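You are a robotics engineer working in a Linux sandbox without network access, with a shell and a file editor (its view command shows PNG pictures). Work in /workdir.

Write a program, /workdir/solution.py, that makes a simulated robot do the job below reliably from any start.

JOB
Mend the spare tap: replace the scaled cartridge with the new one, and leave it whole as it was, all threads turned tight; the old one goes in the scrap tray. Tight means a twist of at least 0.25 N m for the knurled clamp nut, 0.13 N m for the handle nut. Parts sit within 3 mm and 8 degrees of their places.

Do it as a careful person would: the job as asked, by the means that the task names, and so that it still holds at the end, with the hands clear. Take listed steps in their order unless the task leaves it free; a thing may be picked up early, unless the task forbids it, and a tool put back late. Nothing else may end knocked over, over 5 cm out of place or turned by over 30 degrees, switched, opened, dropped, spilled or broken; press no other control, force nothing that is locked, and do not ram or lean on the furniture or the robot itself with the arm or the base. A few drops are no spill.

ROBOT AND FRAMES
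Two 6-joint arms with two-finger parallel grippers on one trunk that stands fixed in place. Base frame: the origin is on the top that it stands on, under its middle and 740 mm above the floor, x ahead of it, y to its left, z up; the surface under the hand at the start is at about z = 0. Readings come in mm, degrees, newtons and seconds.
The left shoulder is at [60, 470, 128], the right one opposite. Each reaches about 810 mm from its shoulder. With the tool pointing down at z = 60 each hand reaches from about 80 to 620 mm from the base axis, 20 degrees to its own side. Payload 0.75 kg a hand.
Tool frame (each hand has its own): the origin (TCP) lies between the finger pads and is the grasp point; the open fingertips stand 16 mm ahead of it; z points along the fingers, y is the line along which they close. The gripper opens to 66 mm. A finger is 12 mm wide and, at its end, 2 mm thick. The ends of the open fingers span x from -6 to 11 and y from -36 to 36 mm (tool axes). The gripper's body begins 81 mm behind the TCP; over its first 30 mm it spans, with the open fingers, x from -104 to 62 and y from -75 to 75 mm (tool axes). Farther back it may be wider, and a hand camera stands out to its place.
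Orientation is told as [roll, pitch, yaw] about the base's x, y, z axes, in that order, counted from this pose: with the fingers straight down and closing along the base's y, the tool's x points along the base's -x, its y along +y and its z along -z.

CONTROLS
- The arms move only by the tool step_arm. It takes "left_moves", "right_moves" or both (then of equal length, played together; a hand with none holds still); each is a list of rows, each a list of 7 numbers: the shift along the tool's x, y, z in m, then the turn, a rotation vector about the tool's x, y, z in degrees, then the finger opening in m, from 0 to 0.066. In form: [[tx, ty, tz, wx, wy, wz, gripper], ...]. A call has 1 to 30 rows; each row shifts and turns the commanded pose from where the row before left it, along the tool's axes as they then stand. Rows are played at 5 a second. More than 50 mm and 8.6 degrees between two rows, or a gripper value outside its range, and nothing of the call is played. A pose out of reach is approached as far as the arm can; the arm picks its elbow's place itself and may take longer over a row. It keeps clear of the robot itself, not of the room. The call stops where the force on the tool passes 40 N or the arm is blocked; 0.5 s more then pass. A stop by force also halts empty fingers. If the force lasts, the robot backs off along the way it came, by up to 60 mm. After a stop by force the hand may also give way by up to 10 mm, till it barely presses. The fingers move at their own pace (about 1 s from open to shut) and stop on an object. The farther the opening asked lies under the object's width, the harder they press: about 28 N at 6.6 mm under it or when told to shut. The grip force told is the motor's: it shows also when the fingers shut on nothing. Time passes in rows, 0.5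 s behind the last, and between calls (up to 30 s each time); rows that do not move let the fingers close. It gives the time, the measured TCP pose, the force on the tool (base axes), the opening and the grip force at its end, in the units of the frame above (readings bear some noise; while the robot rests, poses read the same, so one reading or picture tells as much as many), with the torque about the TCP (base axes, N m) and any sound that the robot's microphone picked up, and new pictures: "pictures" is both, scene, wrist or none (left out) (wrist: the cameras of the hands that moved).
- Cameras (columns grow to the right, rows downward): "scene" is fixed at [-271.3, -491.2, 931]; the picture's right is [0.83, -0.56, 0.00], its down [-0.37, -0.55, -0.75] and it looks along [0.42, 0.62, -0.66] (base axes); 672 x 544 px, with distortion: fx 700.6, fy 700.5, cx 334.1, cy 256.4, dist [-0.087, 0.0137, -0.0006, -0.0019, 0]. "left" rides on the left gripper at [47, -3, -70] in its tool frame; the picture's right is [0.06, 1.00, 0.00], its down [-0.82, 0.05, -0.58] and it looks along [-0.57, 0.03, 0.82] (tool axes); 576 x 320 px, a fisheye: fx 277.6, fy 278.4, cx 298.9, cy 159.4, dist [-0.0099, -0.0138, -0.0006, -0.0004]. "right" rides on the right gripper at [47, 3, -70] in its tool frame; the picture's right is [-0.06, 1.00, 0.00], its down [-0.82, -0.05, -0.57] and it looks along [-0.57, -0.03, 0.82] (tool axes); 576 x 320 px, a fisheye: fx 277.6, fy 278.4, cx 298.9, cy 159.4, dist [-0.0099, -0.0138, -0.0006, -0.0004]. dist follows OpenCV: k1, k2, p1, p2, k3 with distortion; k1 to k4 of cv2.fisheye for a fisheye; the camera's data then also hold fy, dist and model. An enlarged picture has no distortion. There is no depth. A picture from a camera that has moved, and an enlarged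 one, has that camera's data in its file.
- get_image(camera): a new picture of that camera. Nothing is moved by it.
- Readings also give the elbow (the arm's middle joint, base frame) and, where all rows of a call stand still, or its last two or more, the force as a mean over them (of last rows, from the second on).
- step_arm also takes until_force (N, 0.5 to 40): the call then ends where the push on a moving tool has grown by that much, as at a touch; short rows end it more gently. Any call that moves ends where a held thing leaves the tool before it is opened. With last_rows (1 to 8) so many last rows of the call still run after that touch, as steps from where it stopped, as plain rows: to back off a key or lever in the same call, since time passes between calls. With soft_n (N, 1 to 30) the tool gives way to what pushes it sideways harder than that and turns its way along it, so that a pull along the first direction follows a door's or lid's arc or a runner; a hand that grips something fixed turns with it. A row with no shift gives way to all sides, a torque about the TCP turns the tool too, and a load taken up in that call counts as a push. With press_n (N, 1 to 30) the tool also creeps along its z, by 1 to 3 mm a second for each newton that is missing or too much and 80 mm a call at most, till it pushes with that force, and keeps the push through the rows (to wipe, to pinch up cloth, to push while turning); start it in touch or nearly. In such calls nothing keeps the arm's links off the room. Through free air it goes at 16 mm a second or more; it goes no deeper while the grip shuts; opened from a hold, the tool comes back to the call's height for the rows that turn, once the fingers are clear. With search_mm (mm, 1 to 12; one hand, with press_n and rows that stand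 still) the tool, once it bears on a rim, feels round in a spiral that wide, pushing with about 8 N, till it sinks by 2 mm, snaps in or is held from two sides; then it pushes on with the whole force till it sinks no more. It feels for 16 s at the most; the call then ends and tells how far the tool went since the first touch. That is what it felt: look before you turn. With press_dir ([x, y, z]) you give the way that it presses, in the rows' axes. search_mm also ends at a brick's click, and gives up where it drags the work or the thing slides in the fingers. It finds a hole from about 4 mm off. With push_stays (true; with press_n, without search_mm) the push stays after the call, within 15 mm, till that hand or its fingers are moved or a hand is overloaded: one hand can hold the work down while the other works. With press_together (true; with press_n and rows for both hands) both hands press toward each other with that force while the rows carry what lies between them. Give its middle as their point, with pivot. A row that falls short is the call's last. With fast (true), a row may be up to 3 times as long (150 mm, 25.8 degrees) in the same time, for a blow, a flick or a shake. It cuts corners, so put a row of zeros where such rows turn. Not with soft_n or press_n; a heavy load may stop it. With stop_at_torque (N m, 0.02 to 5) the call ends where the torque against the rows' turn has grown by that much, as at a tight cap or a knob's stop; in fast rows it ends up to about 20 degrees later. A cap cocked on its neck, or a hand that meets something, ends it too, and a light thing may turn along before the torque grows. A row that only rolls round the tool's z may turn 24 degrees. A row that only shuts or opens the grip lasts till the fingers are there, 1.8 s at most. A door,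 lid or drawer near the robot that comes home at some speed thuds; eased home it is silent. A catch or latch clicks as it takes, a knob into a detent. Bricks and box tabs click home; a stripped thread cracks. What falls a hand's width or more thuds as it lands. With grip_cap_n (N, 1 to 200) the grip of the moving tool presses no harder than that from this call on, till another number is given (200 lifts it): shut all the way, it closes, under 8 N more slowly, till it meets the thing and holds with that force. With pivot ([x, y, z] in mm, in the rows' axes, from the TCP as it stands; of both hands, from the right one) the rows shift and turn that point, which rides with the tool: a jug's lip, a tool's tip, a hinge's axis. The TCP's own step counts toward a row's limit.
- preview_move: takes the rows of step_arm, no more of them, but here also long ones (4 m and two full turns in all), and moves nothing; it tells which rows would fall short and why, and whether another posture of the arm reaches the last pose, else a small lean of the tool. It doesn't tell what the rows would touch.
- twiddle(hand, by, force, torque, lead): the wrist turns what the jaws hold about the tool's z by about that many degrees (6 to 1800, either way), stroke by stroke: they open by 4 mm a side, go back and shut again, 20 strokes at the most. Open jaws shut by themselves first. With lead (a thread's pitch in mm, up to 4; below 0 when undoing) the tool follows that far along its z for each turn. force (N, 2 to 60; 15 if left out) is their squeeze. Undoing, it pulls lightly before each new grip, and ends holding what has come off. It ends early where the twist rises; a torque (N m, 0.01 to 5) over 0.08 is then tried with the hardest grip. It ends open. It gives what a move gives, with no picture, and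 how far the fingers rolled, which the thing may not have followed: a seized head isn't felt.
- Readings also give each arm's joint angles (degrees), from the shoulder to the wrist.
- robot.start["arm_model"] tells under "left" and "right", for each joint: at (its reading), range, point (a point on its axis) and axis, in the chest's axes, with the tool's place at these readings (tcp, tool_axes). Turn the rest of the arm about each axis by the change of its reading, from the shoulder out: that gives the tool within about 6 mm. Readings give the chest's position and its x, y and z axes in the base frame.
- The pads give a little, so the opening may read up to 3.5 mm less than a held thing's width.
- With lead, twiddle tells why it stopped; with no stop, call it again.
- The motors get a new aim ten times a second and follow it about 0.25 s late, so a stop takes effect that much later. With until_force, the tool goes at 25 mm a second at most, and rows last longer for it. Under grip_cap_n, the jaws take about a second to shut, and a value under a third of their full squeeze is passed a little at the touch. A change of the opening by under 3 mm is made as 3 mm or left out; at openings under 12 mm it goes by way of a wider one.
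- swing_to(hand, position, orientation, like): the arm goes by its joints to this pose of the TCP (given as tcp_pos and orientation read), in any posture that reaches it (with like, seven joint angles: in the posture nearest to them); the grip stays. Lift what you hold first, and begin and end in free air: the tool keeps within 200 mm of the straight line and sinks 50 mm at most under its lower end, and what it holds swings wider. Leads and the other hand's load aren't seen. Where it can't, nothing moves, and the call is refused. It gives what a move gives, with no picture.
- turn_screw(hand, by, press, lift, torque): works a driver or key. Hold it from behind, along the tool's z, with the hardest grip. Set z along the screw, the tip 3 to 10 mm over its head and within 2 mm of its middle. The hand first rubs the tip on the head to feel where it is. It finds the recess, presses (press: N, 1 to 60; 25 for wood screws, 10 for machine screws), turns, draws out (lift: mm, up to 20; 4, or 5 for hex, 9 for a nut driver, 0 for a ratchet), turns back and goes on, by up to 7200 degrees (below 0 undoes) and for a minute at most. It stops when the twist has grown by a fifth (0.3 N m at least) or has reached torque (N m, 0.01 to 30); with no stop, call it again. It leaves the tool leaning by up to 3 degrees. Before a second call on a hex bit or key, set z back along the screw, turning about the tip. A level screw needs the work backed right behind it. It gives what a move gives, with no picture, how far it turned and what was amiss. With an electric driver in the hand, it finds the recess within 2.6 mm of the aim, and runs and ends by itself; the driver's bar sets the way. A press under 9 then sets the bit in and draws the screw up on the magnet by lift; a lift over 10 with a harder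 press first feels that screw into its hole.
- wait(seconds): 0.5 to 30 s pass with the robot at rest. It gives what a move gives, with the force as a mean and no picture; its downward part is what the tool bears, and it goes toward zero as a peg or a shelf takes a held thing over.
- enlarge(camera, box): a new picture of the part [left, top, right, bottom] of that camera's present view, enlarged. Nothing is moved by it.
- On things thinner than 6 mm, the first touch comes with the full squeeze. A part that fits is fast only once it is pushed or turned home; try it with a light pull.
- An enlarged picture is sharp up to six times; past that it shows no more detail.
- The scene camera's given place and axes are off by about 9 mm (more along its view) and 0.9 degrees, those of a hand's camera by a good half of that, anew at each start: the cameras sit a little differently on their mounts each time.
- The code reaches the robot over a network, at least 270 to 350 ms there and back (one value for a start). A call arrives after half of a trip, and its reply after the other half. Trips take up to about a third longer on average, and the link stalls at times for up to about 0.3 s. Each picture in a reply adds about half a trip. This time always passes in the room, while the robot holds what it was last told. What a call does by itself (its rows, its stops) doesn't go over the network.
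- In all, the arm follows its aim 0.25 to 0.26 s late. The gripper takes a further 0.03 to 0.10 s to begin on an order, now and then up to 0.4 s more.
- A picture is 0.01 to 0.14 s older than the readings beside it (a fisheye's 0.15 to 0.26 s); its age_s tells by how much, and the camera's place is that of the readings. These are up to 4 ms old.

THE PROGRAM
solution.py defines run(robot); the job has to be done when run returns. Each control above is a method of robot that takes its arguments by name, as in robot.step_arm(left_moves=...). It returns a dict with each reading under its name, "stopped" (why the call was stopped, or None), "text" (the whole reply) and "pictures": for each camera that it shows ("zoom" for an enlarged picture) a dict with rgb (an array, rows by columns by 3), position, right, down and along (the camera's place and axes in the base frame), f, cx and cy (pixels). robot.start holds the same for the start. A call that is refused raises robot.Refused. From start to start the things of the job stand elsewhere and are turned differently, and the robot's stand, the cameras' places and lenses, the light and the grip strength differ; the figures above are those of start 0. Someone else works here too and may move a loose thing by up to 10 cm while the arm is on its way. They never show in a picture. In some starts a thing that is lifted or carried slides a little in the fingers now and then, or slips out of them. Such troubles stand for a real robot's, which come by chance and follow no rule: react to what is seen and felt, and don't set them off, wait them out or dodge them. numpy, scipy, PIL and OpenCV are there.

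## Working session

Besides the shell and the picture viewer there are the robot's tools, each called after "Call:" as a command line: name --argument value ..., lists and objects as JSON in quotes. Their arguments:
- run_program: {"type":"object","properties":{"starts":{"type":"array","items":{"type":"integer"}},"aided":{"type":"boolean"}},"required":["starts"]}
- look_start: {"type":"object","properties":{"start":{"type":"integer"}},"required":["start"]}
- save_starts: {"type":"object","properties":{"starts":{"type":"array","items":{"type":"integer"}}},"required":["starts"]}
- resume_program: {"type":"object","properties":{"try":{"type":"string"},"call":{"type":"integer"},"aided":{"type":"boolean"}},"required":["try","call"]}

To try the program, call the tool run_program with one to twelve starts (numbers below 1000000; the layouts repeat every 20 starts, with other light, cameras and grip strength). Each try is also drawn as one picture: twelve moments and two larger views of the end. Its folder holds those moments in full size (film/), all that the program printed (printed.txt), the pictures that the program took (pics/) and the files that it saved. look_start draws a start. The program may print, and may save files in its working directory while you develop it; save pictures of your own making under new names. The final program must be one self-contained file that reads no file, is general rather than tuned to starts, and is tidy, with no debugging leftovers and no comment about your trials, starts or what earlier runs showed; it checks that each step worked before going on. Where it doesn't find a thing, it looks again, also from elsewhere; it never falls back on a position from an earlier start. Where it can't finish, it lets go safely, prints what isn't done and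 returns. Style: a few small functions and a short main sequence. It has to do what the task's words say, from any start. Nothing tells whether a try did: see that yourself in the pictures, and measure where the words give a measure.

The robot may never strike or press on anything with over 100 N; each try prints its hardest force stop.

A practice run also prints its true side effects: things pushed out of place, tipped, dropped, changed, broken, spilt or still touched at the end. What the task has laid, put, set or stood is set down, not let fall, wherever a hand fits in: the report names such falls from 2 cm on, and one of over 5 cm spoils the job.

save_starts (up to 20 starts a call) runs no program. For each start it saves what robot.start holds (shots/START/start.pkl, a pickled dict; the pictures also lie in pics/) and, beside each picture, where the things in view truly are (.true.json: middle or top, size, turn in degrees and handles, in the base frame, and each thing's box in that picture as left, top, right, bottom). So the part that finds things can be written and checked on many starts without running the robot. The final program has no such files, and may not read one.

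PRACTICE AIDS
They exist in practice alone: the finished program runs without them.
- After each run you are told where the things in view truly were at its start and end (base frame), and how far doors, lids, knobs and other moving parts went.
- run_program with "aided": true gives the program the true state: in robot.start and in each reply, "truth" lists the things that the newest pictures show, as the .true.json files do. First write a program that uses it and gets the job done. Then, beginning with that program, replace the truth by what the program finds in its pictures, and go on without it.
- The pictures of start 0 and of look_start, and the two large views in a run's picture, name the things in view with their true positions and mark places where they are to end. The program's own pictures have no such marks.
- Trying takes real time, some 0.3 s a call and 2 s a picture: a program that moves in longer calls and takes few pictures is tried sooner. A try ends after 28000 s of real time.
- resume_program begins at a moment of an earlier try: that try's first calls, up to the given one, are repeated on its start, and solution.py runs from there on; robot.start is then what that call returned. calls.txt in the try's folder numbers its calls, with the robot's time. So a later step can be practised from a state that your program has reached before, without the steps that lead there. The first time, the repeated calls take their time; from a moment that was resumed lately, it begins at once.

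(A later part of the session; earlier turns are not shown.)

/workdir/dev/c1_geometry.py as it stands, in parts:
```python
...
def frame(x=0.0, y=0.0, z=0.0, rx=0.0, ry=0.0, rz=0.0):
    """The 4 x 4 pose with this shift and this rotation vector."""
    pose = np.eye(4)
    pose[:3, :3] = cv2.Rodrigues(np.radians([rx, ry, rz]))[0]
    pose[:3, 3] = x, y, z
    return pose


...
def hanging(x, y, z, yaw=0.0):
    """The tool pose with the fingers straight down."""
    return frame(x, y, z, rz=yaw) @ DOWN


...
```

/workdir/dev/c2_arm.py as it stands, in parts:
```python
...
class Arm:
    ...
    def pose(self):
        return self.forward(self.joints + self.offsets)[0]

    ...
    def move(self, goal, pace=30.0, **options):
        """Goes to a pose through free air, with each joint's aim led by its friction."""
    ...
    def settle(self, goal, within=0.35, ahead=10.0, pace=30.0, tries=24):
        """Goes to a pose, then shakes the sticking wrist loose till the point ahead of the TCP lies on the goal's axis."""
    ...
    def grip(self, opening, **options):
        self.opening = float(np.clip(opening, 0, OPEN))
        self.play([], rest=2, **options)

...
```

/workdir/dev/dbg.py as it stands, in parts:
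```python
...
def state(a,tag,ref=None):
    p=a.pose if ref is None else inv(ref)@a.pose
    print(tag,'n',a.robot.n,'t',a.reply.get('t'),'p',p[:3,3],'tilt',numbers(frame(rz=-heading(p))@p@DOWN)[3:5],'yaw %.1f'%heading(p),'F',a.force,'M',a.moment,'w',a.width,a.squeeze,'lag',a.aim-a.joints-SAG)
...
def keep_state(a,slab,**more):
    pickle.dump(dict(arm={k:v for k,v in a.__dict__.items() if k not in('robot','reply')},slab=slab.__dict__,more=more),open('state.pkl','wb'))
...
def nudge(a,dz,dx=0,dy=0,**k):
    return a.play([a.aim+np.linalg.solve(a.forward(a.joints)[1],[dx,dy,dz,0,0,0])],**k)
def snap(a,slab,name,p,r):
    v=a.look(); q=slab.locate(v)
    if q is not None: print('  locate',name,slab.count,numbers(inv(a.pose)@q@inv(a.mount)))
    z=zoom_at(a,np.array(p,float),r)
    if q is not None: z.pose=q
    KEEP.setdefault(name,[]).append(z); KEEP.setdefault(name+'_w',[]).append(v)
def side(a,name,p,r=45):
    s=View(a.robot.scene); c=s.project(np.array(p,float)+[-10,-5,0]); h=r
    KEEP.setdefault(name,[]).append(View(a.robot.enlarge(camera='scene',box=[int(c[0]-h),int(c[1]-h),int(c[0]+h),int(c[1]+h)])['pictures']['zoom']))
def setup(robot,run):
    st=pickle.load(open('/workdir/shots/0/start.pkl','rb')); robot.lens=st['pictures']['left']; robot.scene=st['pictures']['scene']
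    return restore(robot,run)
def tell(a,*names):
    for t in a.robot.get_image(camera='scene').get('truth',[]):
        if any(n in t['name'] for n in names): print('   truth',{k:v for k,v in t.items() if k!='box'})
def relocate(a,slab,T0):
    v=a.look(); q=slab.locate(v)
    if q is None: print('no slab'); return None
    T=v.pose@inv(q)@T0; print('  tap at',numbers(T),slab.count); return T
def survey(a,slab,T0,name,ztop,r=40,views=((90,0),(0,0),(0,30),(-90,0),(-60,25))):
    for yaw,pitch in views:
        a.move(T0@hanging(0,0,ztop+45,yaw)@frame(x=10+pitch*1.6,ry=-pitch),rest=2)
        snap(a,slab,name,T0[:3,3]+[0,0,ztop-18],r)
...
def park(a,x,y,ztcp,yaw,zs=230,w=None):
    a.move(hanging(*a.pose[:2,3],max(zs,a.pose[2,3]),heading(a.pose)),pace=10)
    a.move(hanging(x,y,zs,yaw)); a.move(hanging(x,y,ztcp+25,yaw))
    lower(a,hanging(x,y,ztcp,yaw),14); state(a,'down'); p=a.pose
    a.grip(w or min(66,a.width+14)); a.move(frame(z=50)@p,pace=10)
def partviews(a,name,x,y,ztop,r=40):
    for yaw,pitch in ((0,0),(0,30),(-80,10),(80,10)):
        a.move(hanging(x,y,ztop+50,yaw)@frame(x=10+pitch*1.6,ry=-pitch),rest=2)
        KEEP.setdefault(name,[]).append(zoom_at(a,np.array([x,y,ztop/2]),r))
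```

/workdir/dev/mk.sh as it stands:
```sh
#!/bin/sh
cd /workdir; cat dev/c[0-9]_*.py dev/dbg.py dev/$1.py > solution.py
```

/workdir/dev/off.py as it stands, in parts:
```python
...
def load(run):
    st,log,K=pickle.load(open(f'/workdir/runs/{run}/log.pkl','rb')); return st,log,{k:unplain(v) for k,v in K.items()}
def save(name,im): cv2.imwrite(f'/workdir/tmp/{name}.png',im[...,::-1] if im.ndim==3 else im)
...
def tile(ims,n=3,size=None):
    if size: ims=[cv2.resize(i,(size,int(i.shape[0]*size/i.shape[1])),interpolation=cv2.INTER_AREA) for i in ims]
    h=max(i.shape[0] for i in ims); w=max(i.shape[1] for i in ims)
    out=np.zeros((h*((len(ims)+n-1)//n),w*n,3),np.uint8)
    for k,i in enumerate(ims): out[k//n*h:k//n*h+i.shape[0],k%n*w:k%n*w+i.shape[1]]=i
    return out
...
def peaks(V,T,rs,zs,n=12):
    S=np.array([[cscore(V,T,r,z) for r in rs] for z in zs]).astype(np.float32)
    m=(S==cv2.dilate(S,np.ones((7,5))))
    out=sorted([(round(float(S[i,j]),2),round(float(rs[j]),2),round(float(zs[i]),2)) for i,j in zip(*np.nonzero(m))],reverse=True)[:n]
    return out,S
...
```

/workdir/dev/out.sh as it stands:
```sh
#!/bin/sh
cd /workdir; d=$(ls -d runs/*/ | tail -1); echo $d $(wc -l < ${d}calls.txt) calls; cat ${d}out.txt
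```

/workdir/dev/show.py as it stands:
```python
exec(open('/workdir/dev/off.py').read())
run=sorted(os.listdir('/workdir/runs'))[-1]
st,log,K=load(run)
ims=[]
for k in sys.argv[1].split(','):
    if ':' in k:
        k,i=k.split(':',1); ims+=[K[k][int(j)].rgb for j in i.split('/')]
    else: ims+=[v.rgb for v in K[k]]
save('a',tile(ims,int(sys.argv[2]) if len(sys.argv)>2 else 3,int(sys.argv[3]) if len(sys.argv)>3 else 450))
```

View /workdir/tmp/a.png

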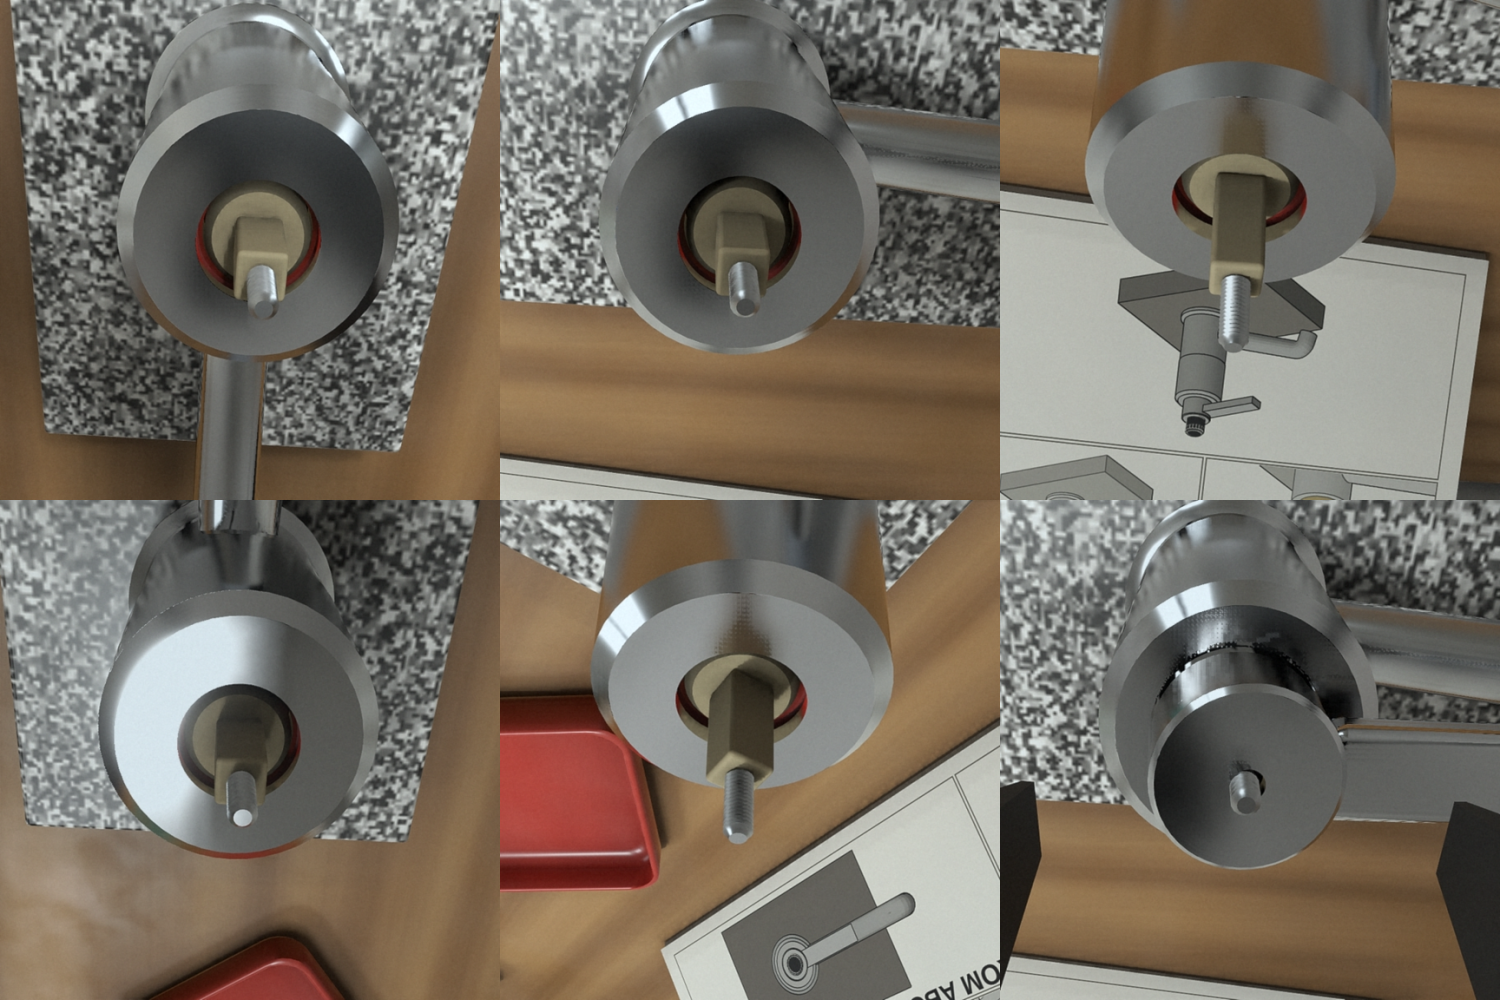

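```bash
cd /workdir; cat >> dev/dbg.py <<'E'
def lower(a,goal,depth,force=6):
    a.settle(frame(z=6)@goal,within=1)
    z0=a.pose[2,3]
    for k in range(int(depth/1.5)+12):
        nudge(a,-1.5,rest=2)
        print('   lower z %.1f cmd %.1f'%(a.pose[2,3],z0-1.5*(k+1)),a.force)
        if a.force[2]>force+3 or a.pose[2,3]<z0-depth: break
E
cat > dev/e9.py <<'E'
def main(robot):
    a,slab,more=setup(robot,'012_start0'); T0=more['T']
    a.move(T0@hanging(0,0,215,0)); a.move(T0@hanging(0,0,215,90),rest=2)
    T=relocate(a,slab,T0)
    a.settle(T@hanging(0,0,170,90),pace=10)
    print(a.settle(T@hanging(0,0,132,90),pace=10),a.tries); state(a,'at',T); snap(a,slab,'H',T[:3,3]+[0,0,135],45)
    a.grip(0); state(a,'grip',T)
    for k in range(12):
        nudge(a,2,rest=2); state(a,'lift',T)
        if a.force[2]<-16: print('heavy'); break
    else:
        a.move(T@hanging(0,0,225,90),pace=8); snap(a,slab,'H',T[:3,3]+[0,0,220],45); side(a,'S',T[:3,3]+[0,0,160],55); tell(a,'dome')
        park(a,300,500,40,90,zs=240,w=66); tell(a,'dome')
        partviews(a,'P',300,500,52,50)
        a.move(hanging(300,500,240,0)); a.grip(66)
        survey(a,slab,T0,'B',160); side(a,'S',T[:3,3]+[0,0,130],48); tell(a,'ring','nut','cart')
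    keep_state(a,slab,T=T0)
E
sh dev/mk.sh e9
```

```text
(no output)
```

Call:
resume_program --try "012_start0" --call 333 --aided true

```text
start 0: the program ran to its end; ended at 753 s after 88 calls; force stops 0; side effects: none; picture: runs/013_start0/film.png
truly, at the start (base frame, mm): new cartridge middle [69.0, 69.0, 41.0], turned -1.0 degrees; tap handle middle [270.0, 237.0, 154.0], turned -180.0 degrees; dome cover middle [270.0, 202.0, 117.0], turned 180.0 degrees; handle nut middle [270.0, 203.0, 174.0], turned -180.0 degrees; scrap top [287.0, -13.0, 4.0], turned 125.0 degrees; water filter base middle [270.0, -518.0, 34.0], turned -90.0 degrees; housing seal middle [405.0, -427.0, 19.0], turned -90.0 degrees; housing seal middle [405.0, -517.0, 19.0], turned -90.0 degrees; sediment cartridge middle [305.0, -282.0, 50.0], turned -90.0 degrees; seal rest middle [405.0, -517.0, 8.0], turned -90.0 degrees; carbon cartridge middle [205.0, -282.0, 50.0], turned -90.0 degrees; mineral cartridge middle [405.0, -282.0, 50.0], turned -90.0 degrees; housing seal middle [405.0, -607.0, 19.0], turned -90.0 degrees; spare tap body middle [270.0, 243.0, 58.0], turned 180.0 degrees; leaflet middle [576.0, -517.0, 133.0], turned -90.0 degrees; flow knob middle [325.0, -203.0, 13.0], turned -90.0 degrees
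truly, at the end (base frame, mm): new cartridge middle [69.0, 69.0, 41.0], turned -1.0 degrees; stop ring middle [268.0, 202.0, 132.0], turned 179.0 degrees; tap handle middle [373.0, 467.0, 9.0], turned 177.0 degrees; knurled clamp nut middle [268.0, 202.0, 116.0], turned 179.0 degrees; dome cover middle [297.0, 494.0, 25.0], turned -179.0 degrees; handle nut middle [226.0, 450.0, 9.0], turned -57.0 degrees; scaled cartridge middle [268.0, 204.0, 132.0], turned 179.0 degrees; scrap top [287.0, -13.0, 4.0], turned 125.0 degrees; spare tap body middle [269.0, 243.0, 58.0], turned 179.0 degrees; water filter base middle [270.0, -518.0, 34.0], turned -90.0 degrees; housing seal middle [405.0, -427.0, 19.0], turned -90.0 degrees; housing seal middle [405.0, -517.0, 19.0], turned -90.0 degrees; sediment cartridge middle [305.0, -282.0, 50.0], turned -90.0 degrees; scrap tray middle [287.0, -13.0, 11.0], turned 125.0 degrees; leaflet middle [524.0, 92.0, 133.0], turned -97.0 degrees; seal rest middle [405.0, -517.0, 8.0], turned -90.0 degrees
```

```bash
cd /workdir; sh dev/out.sh; python3 dev/show.py H,S,P:1,B 4 400
```

```text
runs/013_start0/ 421 calls
  tap at [277.67 207.34  -0.56  -0.03   0.01  -0.93] 298
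[ 0.11 -0.38 -0.63  0.11  0.1   0.27] 13
at n 24 t 634.0 p [  0.36  -0.09 132.63] tilt [-0.11  0.1 ] yaw 89.7 F [ 3.1 -2.6 -0.1] M [-0.01 -0.08 -0.01] w 66.0 0.1 lag [ 0.01 -0.23  0.2  -0.08  0.21  0.42]
  locate H 126 [-1.17 -2.75 -0.12  0.08 -0.1  -1.03]
  # 27 step_arm ['heard: pop']
grip n 27 t 637.4 p [ -0.15   0.5  132.22] tilt [-0.01 -0.08] yaw 90.1 F [ 1.5 -1.7 -0.6] M [-0.05 -0.05 -0.04] w 53.0 28.2 lag [-0.02 -0.24  0.13 -0.03  0.09 -0.03]
lift n 28 t 638.9 p [ -0.35   0.39 132.32] tilt [-0.01 -0.08] yaw 90.1 F [-0.6 -1.1 -3. ] M [-0.09 -0.16 -0.01] w 53.0 27.5 lag [-0.06 -0.34 -0.12 -0.03  0.45 -0.05]
lift n 29 t 640.4 p [ -0.13   0.4  134.01] tilt [-0.02 -0.08] yaw 90.1 F [ 1.2 -1.4 -4.6] M [-0.2  -0.19  0.02] w 53.0 28.2 lag [-0.03 -0.38 -0.13 -0.03  0.5  -0.02]
lift n 30 t 642.0 p [ -0.22   0.41 135.2 ] tilt [ 0.08 -0.09] yaw 90.2 F [ 0.6 -0.6 -4.4] M [-0.15 -0.22  0.02] w 53.0 28.1 lag [ 0.   -0.46 -0.21 -0.11  0.59  0.04]
lift n 31 t 643.5 p [ -0.11   0.4  135.7 ] tilt [ 0.08 -0.19] yaw 90.2 F [ 2.6 -3.3 -6.9] M [-0.15 -0.2   0.04] w 53.0 28.1 lag [-0.02 -0.61 -0.33 -0.05  0.78 -0.  ]
lift n 32 t 645.0 p [ -0.29   0.5  138.08] tilt [ 0.17 -0.29] yaw 90.2 F [ 1.7 -2.1 -6.1] M [-0.15 -0.17  0.  ] w 53.0 27.9 lag [-0.03 -0.64 -0.22 -0.06  0.56 -0.02]
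lift n 33 t 646.5 p [  0.03   0.31 139.66] tilt [ 0.27 -0.4 ] yaw 90.2 F [ 1.8 -1.6 -6.6] M [-0.15 -0.19  0.01] w 53.0 28.1 lag [-0.01 -0.82 -0.09 -0.06  0.47  0.01]
lift n 34 t 648.0 p [  0.04   0.72 140.76] tilt [ 0.26 -0.4 ] yaw 90.1 F [ 1.8 -2.8 -6.1] M [-0.17 -0.18 -0.02] w 53.0 27.7 lag [ 0.03 -0.81 -0.28 -0.06  0.65  0.15]
lift n 35 t 649.5 p [  0.25   0.74 141.54] tilt [ 0.36 -0.41] yaw 90.0 F [ 3.3 -6.1 -7.6] M [-0.22 -0.22 -0.03] w 53.0 28.1 lag [ 0.1  -0.95 -0.36 -0.13  0.79  0.35]
lift n 36 t 651.0 p [  0.27   0.83 143.84] tilt [ 0.36 -0.52] yaw 90.0 F [ 4.4 -5.1 -8.1] M [-0.18 -0.26 -0.02] w 53.0 27.3 lag [ 0.07 -0.96 -0.28 -0.06  0.65  0.29]
lift n 37 t 652.6 p [  0.38   0.62 144.94] tilt [ 0.36 -0.52] yaw 90.0 F [ 3.8 -5.7 -7.9] M [-0.21 -0.21  0.  ] w 53.0 27.8 lag [ 0.06 -1.05 -0.36 -0.07  0.82  0.29]
lift n 38 t 654.1 p [  0.5    0.64 146.92] tilt [ 0.45 -0.51] yaw 90.3 F [ 4.1 -3.8 -6.9] M [-0.21 -0.21  0.  ] w 53.0 27.6 lag [ 0.12 -1.1  -0.3  -0.15  0.75  0.17]
lift n 39 t 655.5 p [  0.5    0.84 148.64] tilt [ 0.35 -0.41] yaw 90.3 F [ 5.6 -5.8 -7.9] M [-0.22 -0.19 -0.02] w 53.0 28.0 lag [ 0.14 -1.   -0.48 -0.14  0.97  0.19]
  locate H 130 [-1.14 -2.22 -0.27  0.1   0.07 -0.95]
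   truth {'name': 'dome cover', 'centre': [266.0, 201.0, 208.0], 'size': [54.0, 54.0, 50.0], 'yaw': 179.0, 'tilt': 0, 'foot_top_z': [183.0, 234.0]}
   lower z 45.3 cmd 43.6 [ 2.5  0.4 -1.8]
   lower z 45.2 cmd 42.1 [ 3.4 -0.5  0.1]
   lower z 45.3 cmd 40.6 [1.3 0.3 1.9]
   lower z 45.2 cmd 39.1 [0.3 0.3 2.7]
   lower z 43.9 cmd 37.6 [0.5 0.1 6.2]
   lower z 43.3 cmd 36.1 [-1.  -0.9 10. ]
down n 57 t 684.0 p [302.29 499.92  43.27] tilt [-0.77  0.12] yaw 90.2 F [-1.  -0.9 10. ] M [0.13 0.35 0.  ] w 53.0 27.4 lag [ 0.14  0.82  0.82 -0.24 -0.65 -0.08]
   truth {'name': 'dome cover', 'centre': [297.0, 494.0, 25.0], 'size': [54.0, 54.0, 50.0], 'yaw': -179.0, 'tilt': 0, 'foot_top_z': [0.0, 51.0]}
  locate B 382 [-0.85 -2.6  -0.41 -0.01  0.05 -0.98]
  locate B 342 [-1.7   0.38  0.17 -0.06 -0.07 -0.98]
  locate B 152 [-1.12  0.55  1.6  -0.53 -0.17 -0.88]
  locate B 259 [ 0.78  1.87 -0.3  -0.    0.1  -0.99]
  locate B 136 [-0.8   1.01 -0.28 -0.43 -0.11 -0.89]
   truth {'name': 'new cartridge', 'centre': [69.0, 69.0, 41.0], 'size': [30.0, 34.0, 81.0], 'yaw': -1.0, 'tilt': 0, 'foot_top_z': [0.0, 81.0]}
   truth {'name': 'stop ring', 'centre': [268.0, 202.0, 132.0], 'size': [33.0, 33.0, 10.0], 'yaw': 179.0, 'tilt': 0, 'foot_top_z': [127.0, 137.0]}
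   truth {'name': 'knurled clamp nut', 'centre': [268.0, 202.0, 116.0], 'size': [46.0, 46.0, 21.0], 'yaw': 179.0, 'tilt': 0, 'foot_top_z': [106.0, 127.0]}
   truth {'name': 'handle nut', 'centre': [226.0, 450.0, 9.0], 'size': [22.0, 22.0, 18.0], 'yaw': -57.0, 'tilt': 0, 'foot_top_z': [0.0, 18.0]}
   truth {'name': 'scaled cartridge', 'centre': [268.0, 204.0, 132.0], 'size': [30.0, 34.0, 81.0], 'yaw': 179.0, 'tilt': 0, 'foot_top_z': [92.0, 173.0]}
   truth {'name': 'sediment cartridge', 'centre': [305.0, -282.0, 50.0], 'size': [35.0, 35.0, 100.0], 'yaw': -90.0, 'tilt': 0, 'foot_top_z': [0.0, 100.0]}
```

View /workdir/tmp/a.png

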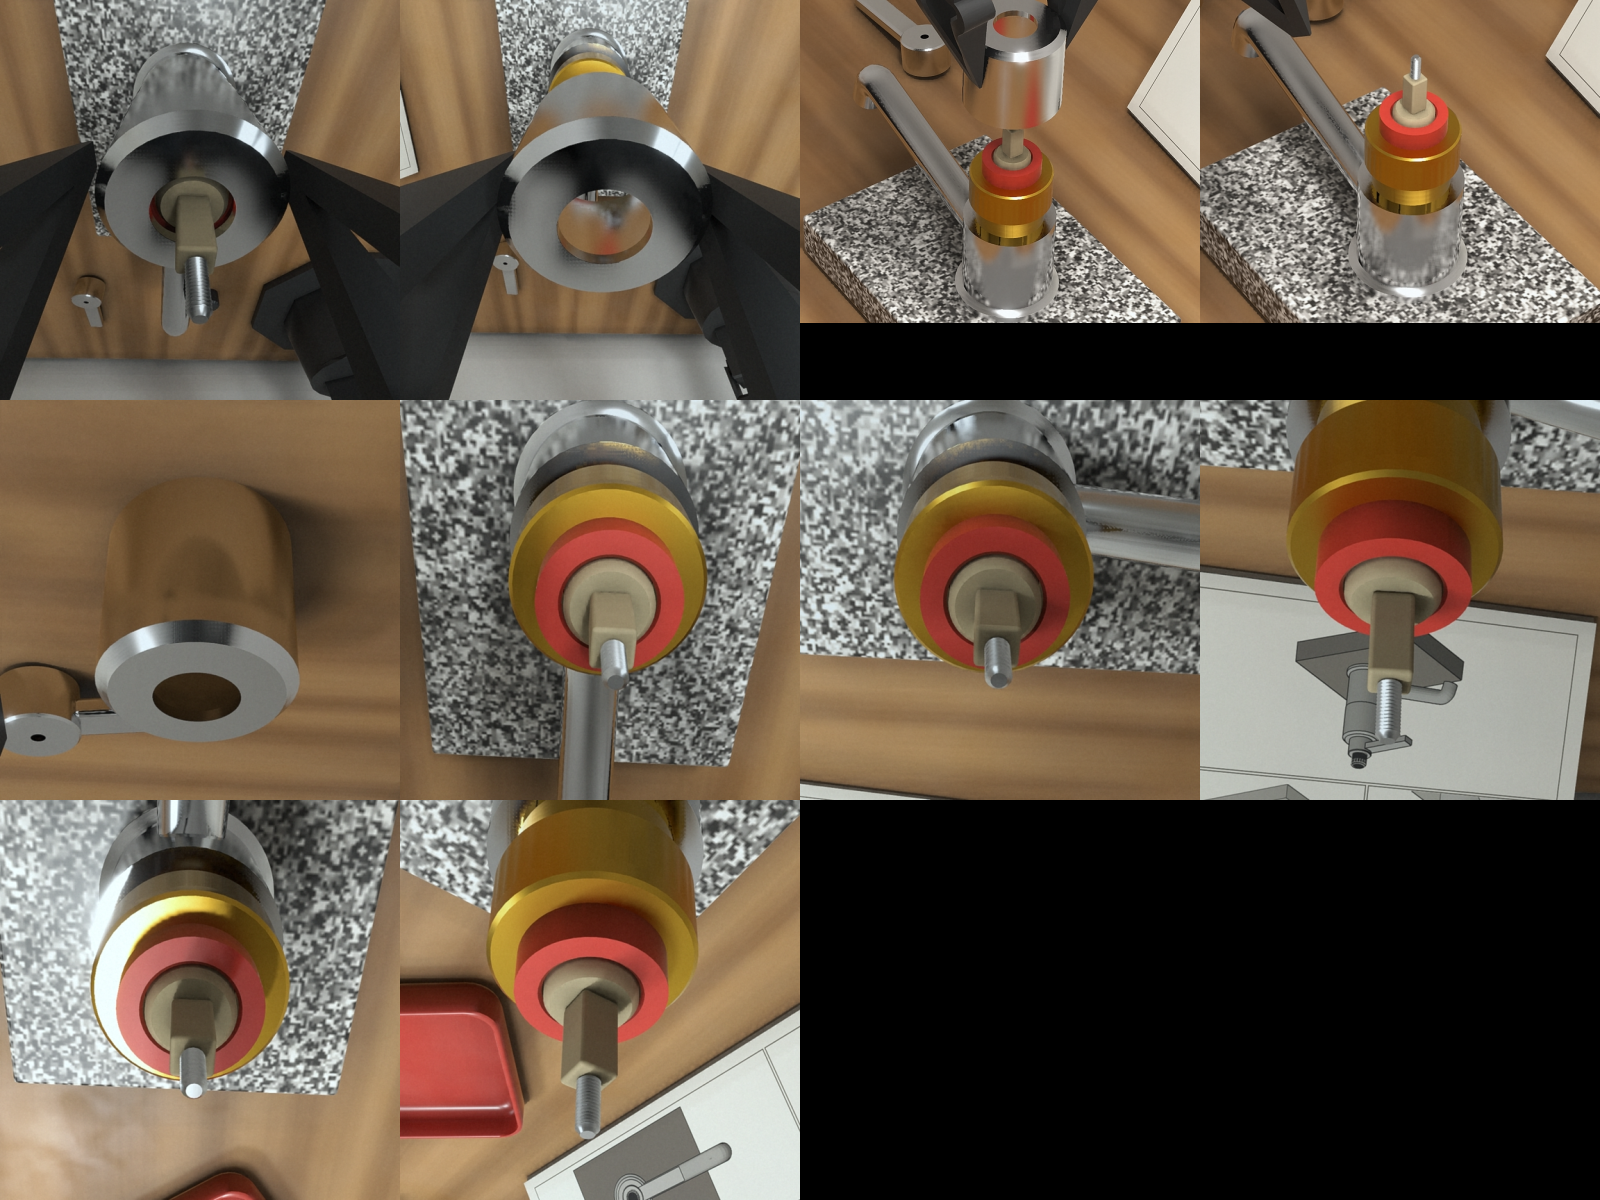

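```bash
cd /workdir; grep -n "heard" runs/*/out.txt | head
cat > tmp/p.py <<'E'
exec(open('/workdir/dev/off.py').read())
st,log,K=load('013_start0')
T=frame(280.17,208.29,0)
print(peaks(K['B'],T,np.arange(2,30,0.25),np.arange(85,176,0.5),20)[0])
E
python3 tmp/p.py
cat > dev/e10.py <<'E'
def main(robot):
    a,slab,more=setup(robot,'013_start0'); T0=more['T']
    a.move(T0@hanging(0,0,215,0)); a.move(T0@hanging(0,0,215,90),rest=2)
    T=relocate(a,slab,T0); a.grip(48)
    a.settle(T@hanging(0,0,170,90),pace=10)
    print(a.settle(T@hanging(0,0,144.5,90),pace=10),a.tries); state(a,'at',T); snap(a,slab,'H',T[:3,3]+[0,0,135],35)
    a.grip(0); state(a,'grip',T)
    for k in range(9):
        nudge(a,2,rest=2); state(a,'lift',T)
        if a.force[2]<-16: print('heavy'); break
    else:
        a.move(T@hanging(0,0,205,90),pace=8); snap(a,slab,'H',T[:3,3]+[0,0,195],35); side(a,'S',T[:3,3]+[0,0,160],55); tell(a,'ring')
        park(a,140,290,19,0,zs=220); tell(a,'ring')
        partviews(a,'P',140,290,22,40)
        a.move(hanging(140,290,240,0)); a.grip(66)
        survey(a,slab,T0,'B',160); side(a,'S',T[:3,3]+[0,0,130],48); tell(a,'ring','nut','cart')
    keep_state(a,slab,T=T0)
E
sh dev/mk.sh e10
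```

```text
runs/013_start0/out.txt:5:  # 27 step_arm ['heard: pop']
[(0.73, 23.75, 126.5), (0.72, 17.0, 137.5), (0.72, 11.5, 137.5), (0.69, 10.75, 138.0), (0.41, 23.75, 107.0), (0.39, 16.5, 127.0), (0.36, 2.5, 160.5), (0.34, 5.75, 141.0), (0.33, 4.5, 140.0), (0.32, 3.75, 161.0), (0.31, 21.25, 132.0), (0.29, 13.25, 147.0), (0.29, 9.5, 130.5), (0.28, 20.0, 134.5), (0.28, 15.75, 119.0), (0.27, 15.75, 142.0), (0.26, 26.75, 94.0), (0.25, 26.25, 120.0), (0.24, 20.0, 131.0), (0.24, 2.5, 171.5)]
```

Call:
resume_program --try "013_start0" --call 421 --aided true

```text
start 0: the program ran to its end; ended at 857 s after 63 calls; force stops 0; side effects: none; picture: runs/014_start0/film.png
truly, at the start (base frame, mm): new cartridge middle [69.0, 69.0, 41.0], turned -1.0 degrees; tap handle middle [270.0, 237.0, 154.0], turned -180.0 degrees; dome cover middle [270.0, 202.0, 117.0], turned 180.0 degrees; handle nut middle [270.0, 203.0, 174.0], turned -180.0 degrees; scrap top [287.0, -13.0, 4.0], turned 125.0 degrees; water filter base middle [270.0, -518.0, 34.0], turned -90.0 degrees; housing seal middle [405.0, -427.0, 19.0], turned -90.0 degrees; housing seal middle [405.0, -517.0, 19.0], turned -90.0 degrees; sediment cartridge middle [305.0, -282.0, 50.0], turned -90.0 degrees; seal rest middle [405.0, -517.0, 8.0], turned -90.0 degrees; carbon cartridge middle [205.0, -282.0, 50.0], turned -90.0 degrees; mineral cartridge middle [405.0, -282.0, 50.0], turned -90.0 degrees; housing seal middle [405.0, -607.0, 19.0], turned -90.0 degrees; spare tap body middle [270.0, 243.0, 58.0], turned 180.0 degrees; leaflet middle [576.0, -517.0, 133.0], turned -90.0 degrees; flow knob middle [325.0, -203.0, 13.0], turned -90.0 degrees
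truly, at the end (base frame, mm): new cartridge middle [69.0, 69.0, 41.0], turned -1.0 degrees; stop ring middle [134.0, 280.0, 5.0], turned 90.0 degrees; tap handle middle [373.0, 467.0, 9.0], turned 177.0 degrees; knurled clamp nut middle [268.0, 202.0, 116.0], turned 179.0 degrees; dome cover middle [297.0, 494.0, 25.0], turned -179.0 degrees; handle nut middle [226.0, 450.0, 9.0], turned -57.0 degrees; scaled cartridge middle [268.0, 204.0, 132.0], turned 179.0 degrees; scrap top [287.0, -13.0, 4.0], turned 125.0 degrees; spare tap body middle [269.0, 243.0, 58.0], turned 179.0 degrees; water filter base middle [270.0, -518.0, 34.0], turned -90.0 degrees; housing seal middle [405.0, -427.0, 19.0], turned -90.0 degrees; housing seal middle [405.0, -517.0, 19.0], turned -90.0 degrees; sediment cartridge middle [305.0, -282.0, 50.0], turned -90.0 degrees; seal rest middle [405.0, -517.0, 8.0], turned -90.0 degrees; carbon cartridge middle [205.0, -282.0, 50.0], turned -90.0 degrees; mineral cartridge middle [405.0, -282.0, 50.0], turned -90.0 degrees
```

```bash
cd /workdir; sh dev/out.sh; python3 dev/show.py H,S,P:1/2,B 4 400
```

```text
runs/014_start0/ 484 calls
  tap at [277.78 207.52  -0.19   0.01   0.08  -0.95] 351
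[ 0.19 -0.11 -0.34  0.1   0.13  0.06] 7
at n 22 t 787.3 p [  0.1   -0.17 144.84] tilt [-0.1   0.13] yaw 89.9 F [ 3.8 -4.5  0.7] M [-0.03 -0.06  0.02] w 48.0 0.1 lag [-0.08 -0.26  0.24 -0.06  0.08  0.21]
  locate H 196 [-1.15 -2.56 -0.43  0.1   0.01 -1.08]
grip n 25 t 790.6 p [ -0.3   -0.07 144.92] tilt [0.   0.12] yaw 89.8 F [ 1.8 -1.9  0.4] M [-0.03 -0.11  0.  ] w 31.9 28.5 lag [-0.07 -0.24  0.23 -0.14 -0.    0.33]
lift n 26 t 792.1 p [ -0.31   0.34 145.13] tilt [0.   0.12] yaw 89.9 F [ 1.5 -2.8 -2.8] M [-0.12 -0.17  0.  ] w 31.9 28.3 lag [-0.03 -0.28 -0.09 -0.14  0.35  0.29]
lift n 27 t 793.6 p [ -0.3    0.23 146.32] tilt [-0.    0.03] yaw 90.0 F [ 2.4 -3.9 -4.5] M [-0.14 -0.16 -0.01] w 31.9 28.4 lag [-0.08 -0.38 -0.12 -0.08  0.42  0.23]
lift n 28 t 795.2 p [ -0.38   0.43 147.81] tilt [ 0.09 -0.08] yaw 90.0 F [ 2.7 -3.1 -5.1] M [-0.17 -0.2   0.01] w 31.9 28.2 lag [-0.07 -0.46 -0.14 -0.09  0.36  0.24]
lift n 29 t 796.8 p [ -0.17   0.25 149.19] tilt [ 0.19 -0.08] yaw 90.0 F [ 1.9 -3.7 -5.8] M [-0.16 -0.14 -0.02] w 31.9 28.1 lag [-0.02 -0.58 -0.11 -0.16  0.4   0.31]
lift n 30 t 798.4 p [ -0.26   0.34 150.39] tilt [ 0.19 -0.09] yaw 90.0 F [ 2.3 -3.8 -5.6] M [-0.16 -0.19 -0.01] w 31.9 27.7 lag [-0.02 -0.59 -0.25 -0.16  0.55  0.32]
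lift n 31 t 799.9 p [ -0.26   0.33 151.29] tilt [ 0.19 -0.18] yaw 90.0 F [ 2.8 -4.2 -5.4] M [-0.14 -0.21  0.  ] w 31.9 27.8 lag [-0.06 -0.7  -0.35 -0.1   0.68  0.27]
lift n 32 t 801.4 p [ -0.34   0.44 153.07] tilt [ 0.28 -0.19] yaw 89.9 F [ 2.2 -3.  -5.1] M [-0.09 -0.2   0.  ] w 31.9 28.3 lag [-0.02 -0.73 -0.36 -0.17  0.64  0.42]
lift n 33 t 802.9 p [ -0.42   0.44 155.45] tilt [ 0.38 -0.3 ] yaw 89.9 F [ 1.1 -2.3 -3.9] M [-0.12 -0.16  0.01] w 31.9 28.5 lag [-0.03 -0.79 -0.21 -0.18  0.42  0.41]
lift n 34 t 804.4 p [ -1.13   1.42 157.14] tilt [ 0.47 -0.5 ] yaw 90.0 F [ 1.  -1.  -3.9] M [-0.13 -0.17  0.  ] w 31.9 27.7 lag [-0.04 -0.72 -0.36 -0.12  0.28  0.37]
  locate H 207 [-0.73 -2.45 -0.6   0.03 -0.04 -1.01]
   truth {'name': 'stop ring', 'centre': [267.0, 204.0, 191.0], 'size': [33.0, 33.0, 10.0], 'yaw': 179.0, 'tilt': 0, 'foot_top_z': [186.0, 197.0]}
   lower z 25.3 cmd 23.6 [ 0.7 -0.7 -2.2]
   lower z 25.6 cmd 22.1 [0.  2.  1.2]
   lower z 25.0 cmd 20.6 [-1.5  1.5  1.9]
   lower z 23.9 cmd 19.1 [-0.6  0.3  2.8]
   lower z 23.6 cmd 17.6 [ 0.  -0.8  3.7]
   lower z 22.0 cmd 16.1 [-0.5 -0.4  3.8]
   lower z 20.1 cmd 14.6 [ 0.2 -1.5  2.1]
   lower z 18.9 cmd 13.1 [1.1 1.4 2.7]
   lower z 18.5 cmd 11.6 [-1.5  2.7 14.7]
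down n 54 t 834.6 p [142.35 283.85  18.51] tilt [-1.14 -0.64] yaw -0.5 F [-1.5  2.7 14.7] M [0.39 0.17 0.02] w 31.9 27.8 lag [-0.12  0.61  0.71  0.14 -0.59  0.15]
   truth {'name': 'stop ring', 'centre': [134.0, 280.0, 5.0], 'size': [33.0, 33.0, 10.0], 'yaw': 90.0, 'tilt': 0, 'foot_top_z': [0.0, 10.0]}
  # 62 step_arm ['the left upper arm leant on something, up to 4 N']
  # 63 step_arm ['the left upper arm leant on something, up to 45 N', 'hardest press of base, trunk or arm so far: 43 N', 'stops so far: 1', 'stopped in row 5 (left hand): the arm was blocked (upper arm on something outside); the commanded pose is now the measured one']
Traceback (most recent call last):
  File "solution.py", line 507, in run
    try: main(spy)
         ~~~~^^^^^
  File "solution.py", line 593, in main
    partviews(a,'P',140,290,22,40)
    ~~~~~~~~~^^^^^^^^^^^^^^^^^^^^^
  File "solution.py", line 571, in partviews
    a.move(hanging(x,y,ztop+50,yaw)@frame(x=10+pitch*1.6,ry=-pitch),rest=2)
    ~~~~~~^^^^^^^^^^^^^^^^^^^^^^^^^^^^^^^^^^^^^^^^^^^^^^^^^^^^^^^^^^^^^^^^^
  File "solution.py", line 216, in move
    raise Trouble(f"the arm was stopped: {self.reply['stopped']}")
<run_path>.Trouble: the arm was stopped: stopped in row 5 (left hand): the arm was blocked (upper arm on something outside); the commanded pose is now the measured oneTraceback (most recent call last):
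  File "/workdir/dev/show.py", line 7, in <module>
    k,i=k.split(':',1); ims+=[K[k][int(j)].rgb for j in i.split('/')]
                              ~~~~^^^^^^^^
IndexError: list index out of range
```

View /workdir/tmp/a.png

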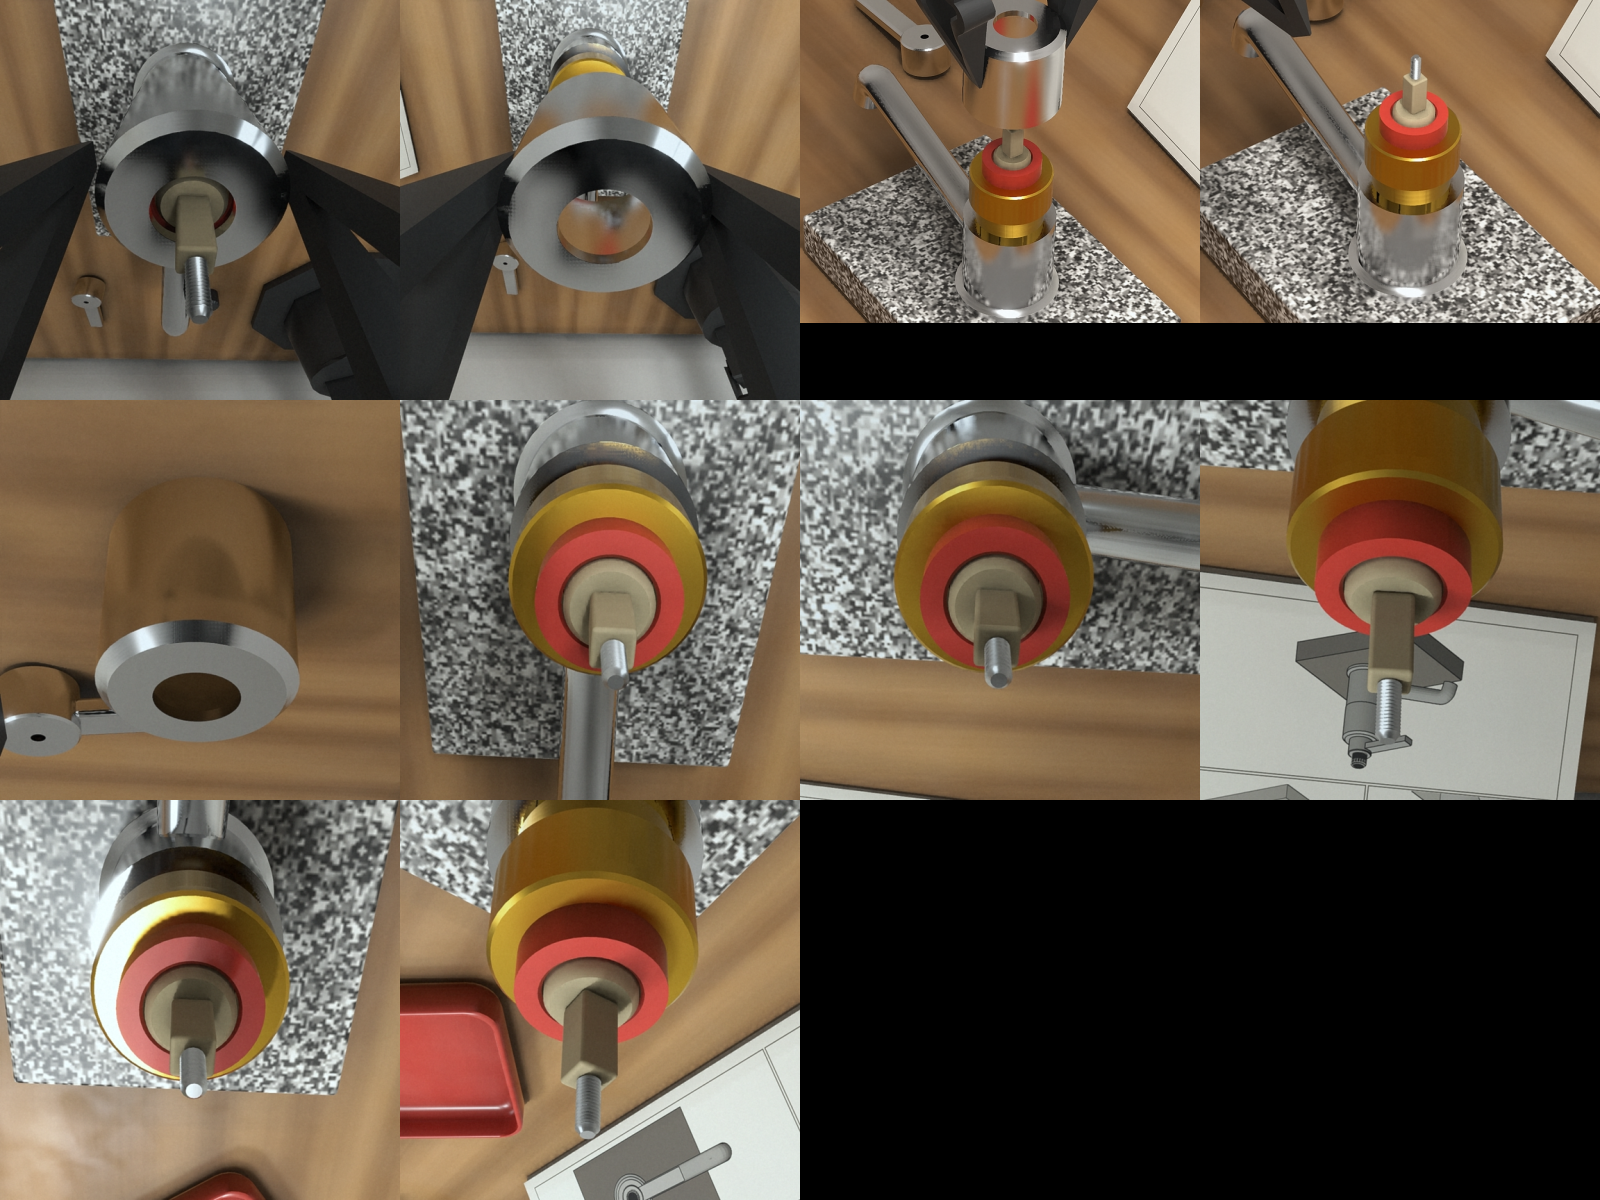

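```bash
cd /workdir; cat > tmp/p.py <<'E'
exec(open('/workdir/dev/off.py').read())
st,log,K=load('014_start0')
for n,k,r in log[-24:]:
    if 'left_elbow' in r: print(n,r['left_tcp_pos'],r['left_elbow'],r['left_joint angles'])
import glob
print(sorted(glob.glob('runs/014_start0/film/*')))
save('a',tile([v.rgb for v in K['H']+K['S']+K['P']],4,400))
E
python3 tmp/p.py
```

```text
step_arm [267.5, 210.0, 222.8] [84.8, 440.1, 431.1] [50.1, -4.0, 0.0, 95.7, 2.2, 89.9, 138.1]
step_arm [133.5, 292.3, 225.6] [16.0, 565.9, 415.1] [65.3, -31.4, 0.0, 119.5, 2.2, 92.5, 63.8]
step_arm [128.5, 292.9, 44.6] [44.0, 507.0, 431.2] [67.1, -18.8, 0.0, 147.4, 2.1, 52.7, 65.6]
step_arm [133.4, 294.5, 23.0] [53.1, 485.0, 433.3] [65.4, -14.3, 0.0, 149.0, 2.4, 47.3, 63.8]
step_arm [130.5, 295.8, 23.3] [53.1, 485.0, 433.3] [66.2, -14.4, 0.0, 149.0, 2.2, 48.0, 65.1]
step_arm [132.4, 293.1, 26.4] [51.9, 488.0, 432.8] [66.2, -14.9, 0.0, 148.7, 2.0, 48.0, 65.0]
step_arm [132.7, 292.1, 26.6] [51.9, 488.0, 432.8] [66.2, -14.9, 0.0, 148.6, 2.0, 47.8, 64.8]
step_arm [133.4, 290.4, 26.9] [51.9, 488.0, 432.8] [66.2, -15.0, 0.0, 148.6, 2.0, 47.3, 64.8]
step_arm [134.1, 289.3, 26.2] [51.9, 488.0, 432.8] [66.2, -14.9, 0.0, 148.6, 2.0, 47.0, 64.7]
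step_arm [134.4, 288.3, 25.1] [53.0, 486.0, 432.8] [66.2, -14.5, 0.0, 148.6, 2.0, 46.5, 64.7]
step_arm [134.6, 288.1, 24.8] [53.0, 486.0, 432.8] [66.2, -14.5, 0.0, 148.6, 2.0, 46.3, 64.7]
step_arm [134.9, 287.6, 23.2] [54.2, 484.2, 433.9] [66.2, -14.1, 0.0, 148.7, 2.1, 45.8, 64.7]
step_arm [135.1, 287.4, 21.3] [55.2, 482.1, 434.1] [66.2, -13.7, 0.0, 148.8, 2.1, 45.2, 64.7]
step_arm [135.0, 287.5, 20.1] [56.1, 480.1, 434.0] [66.2, -13.3, 0.0, 148.9, 2.1, 44.9, 64.7]
step_arm [135.2, 287.0, 19.7] [56.1, 480.1, 434.0] [66.2, -13.2, 0.0, 148.9, 2.1, 44.7, 64.6]
step_arm [135.2, 286.8, 19.5] [56.1, 480.1, 434.0] [66.2, -13.3, 0.0, 148.9, 2.3, 44.6, 64.0]
step_arm [133.4, 288.3, 71.0] [37.1, 523.0, 428.0] [66.2, -22.2, 0.0, 143.8, 2.1, 58.7, 64.8]
step_arm [122.0, 291.9, 76.0] [35.0, 534.1, 425.9] [69.0, -24.3, 0.0, 144.3, 2.0, 60.6, 67.7]
step_arm [76.4, 295.8, 73.9] [76.1, 506.1, 430.9] [113.6, -18.6, 0.0, 146.1, -26.9, 69.4, 127.9]
step_arm [120.3, 315.6, 73.9] [19.0, 574.8, 412.0] [68.7, -32.9, 0.0, 150.5, -0.1, 58.7, 1.1]
step_arm [118.0, 315.9, 67.2] [14.1, 573.1, 411.9] [66.1, -32.9, 0.0, 152.0, 3.2, 56.6, -14.5]
['runs/014_start0/film/00_594s.png', 'runs/014_start0/film/01_626s.png', 'runs/014_start0/film/02_659s.png', 'runs/014_start0/film/03_659s.png', 'runs/014_start0/film/04_696s.png', 'runs/014_start0/film/05_736s.png', 'runs/014_start0/film/06_752s.png', 'runs/014_start0/film/07_792s.png', 'runs/014_start0/film/08_809s.png', 'runs/014_start0/film/09_809s.png', 'runs/014_start0/film/10_840s.png', 'runs/014_start0/film/11_857s.png']
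```

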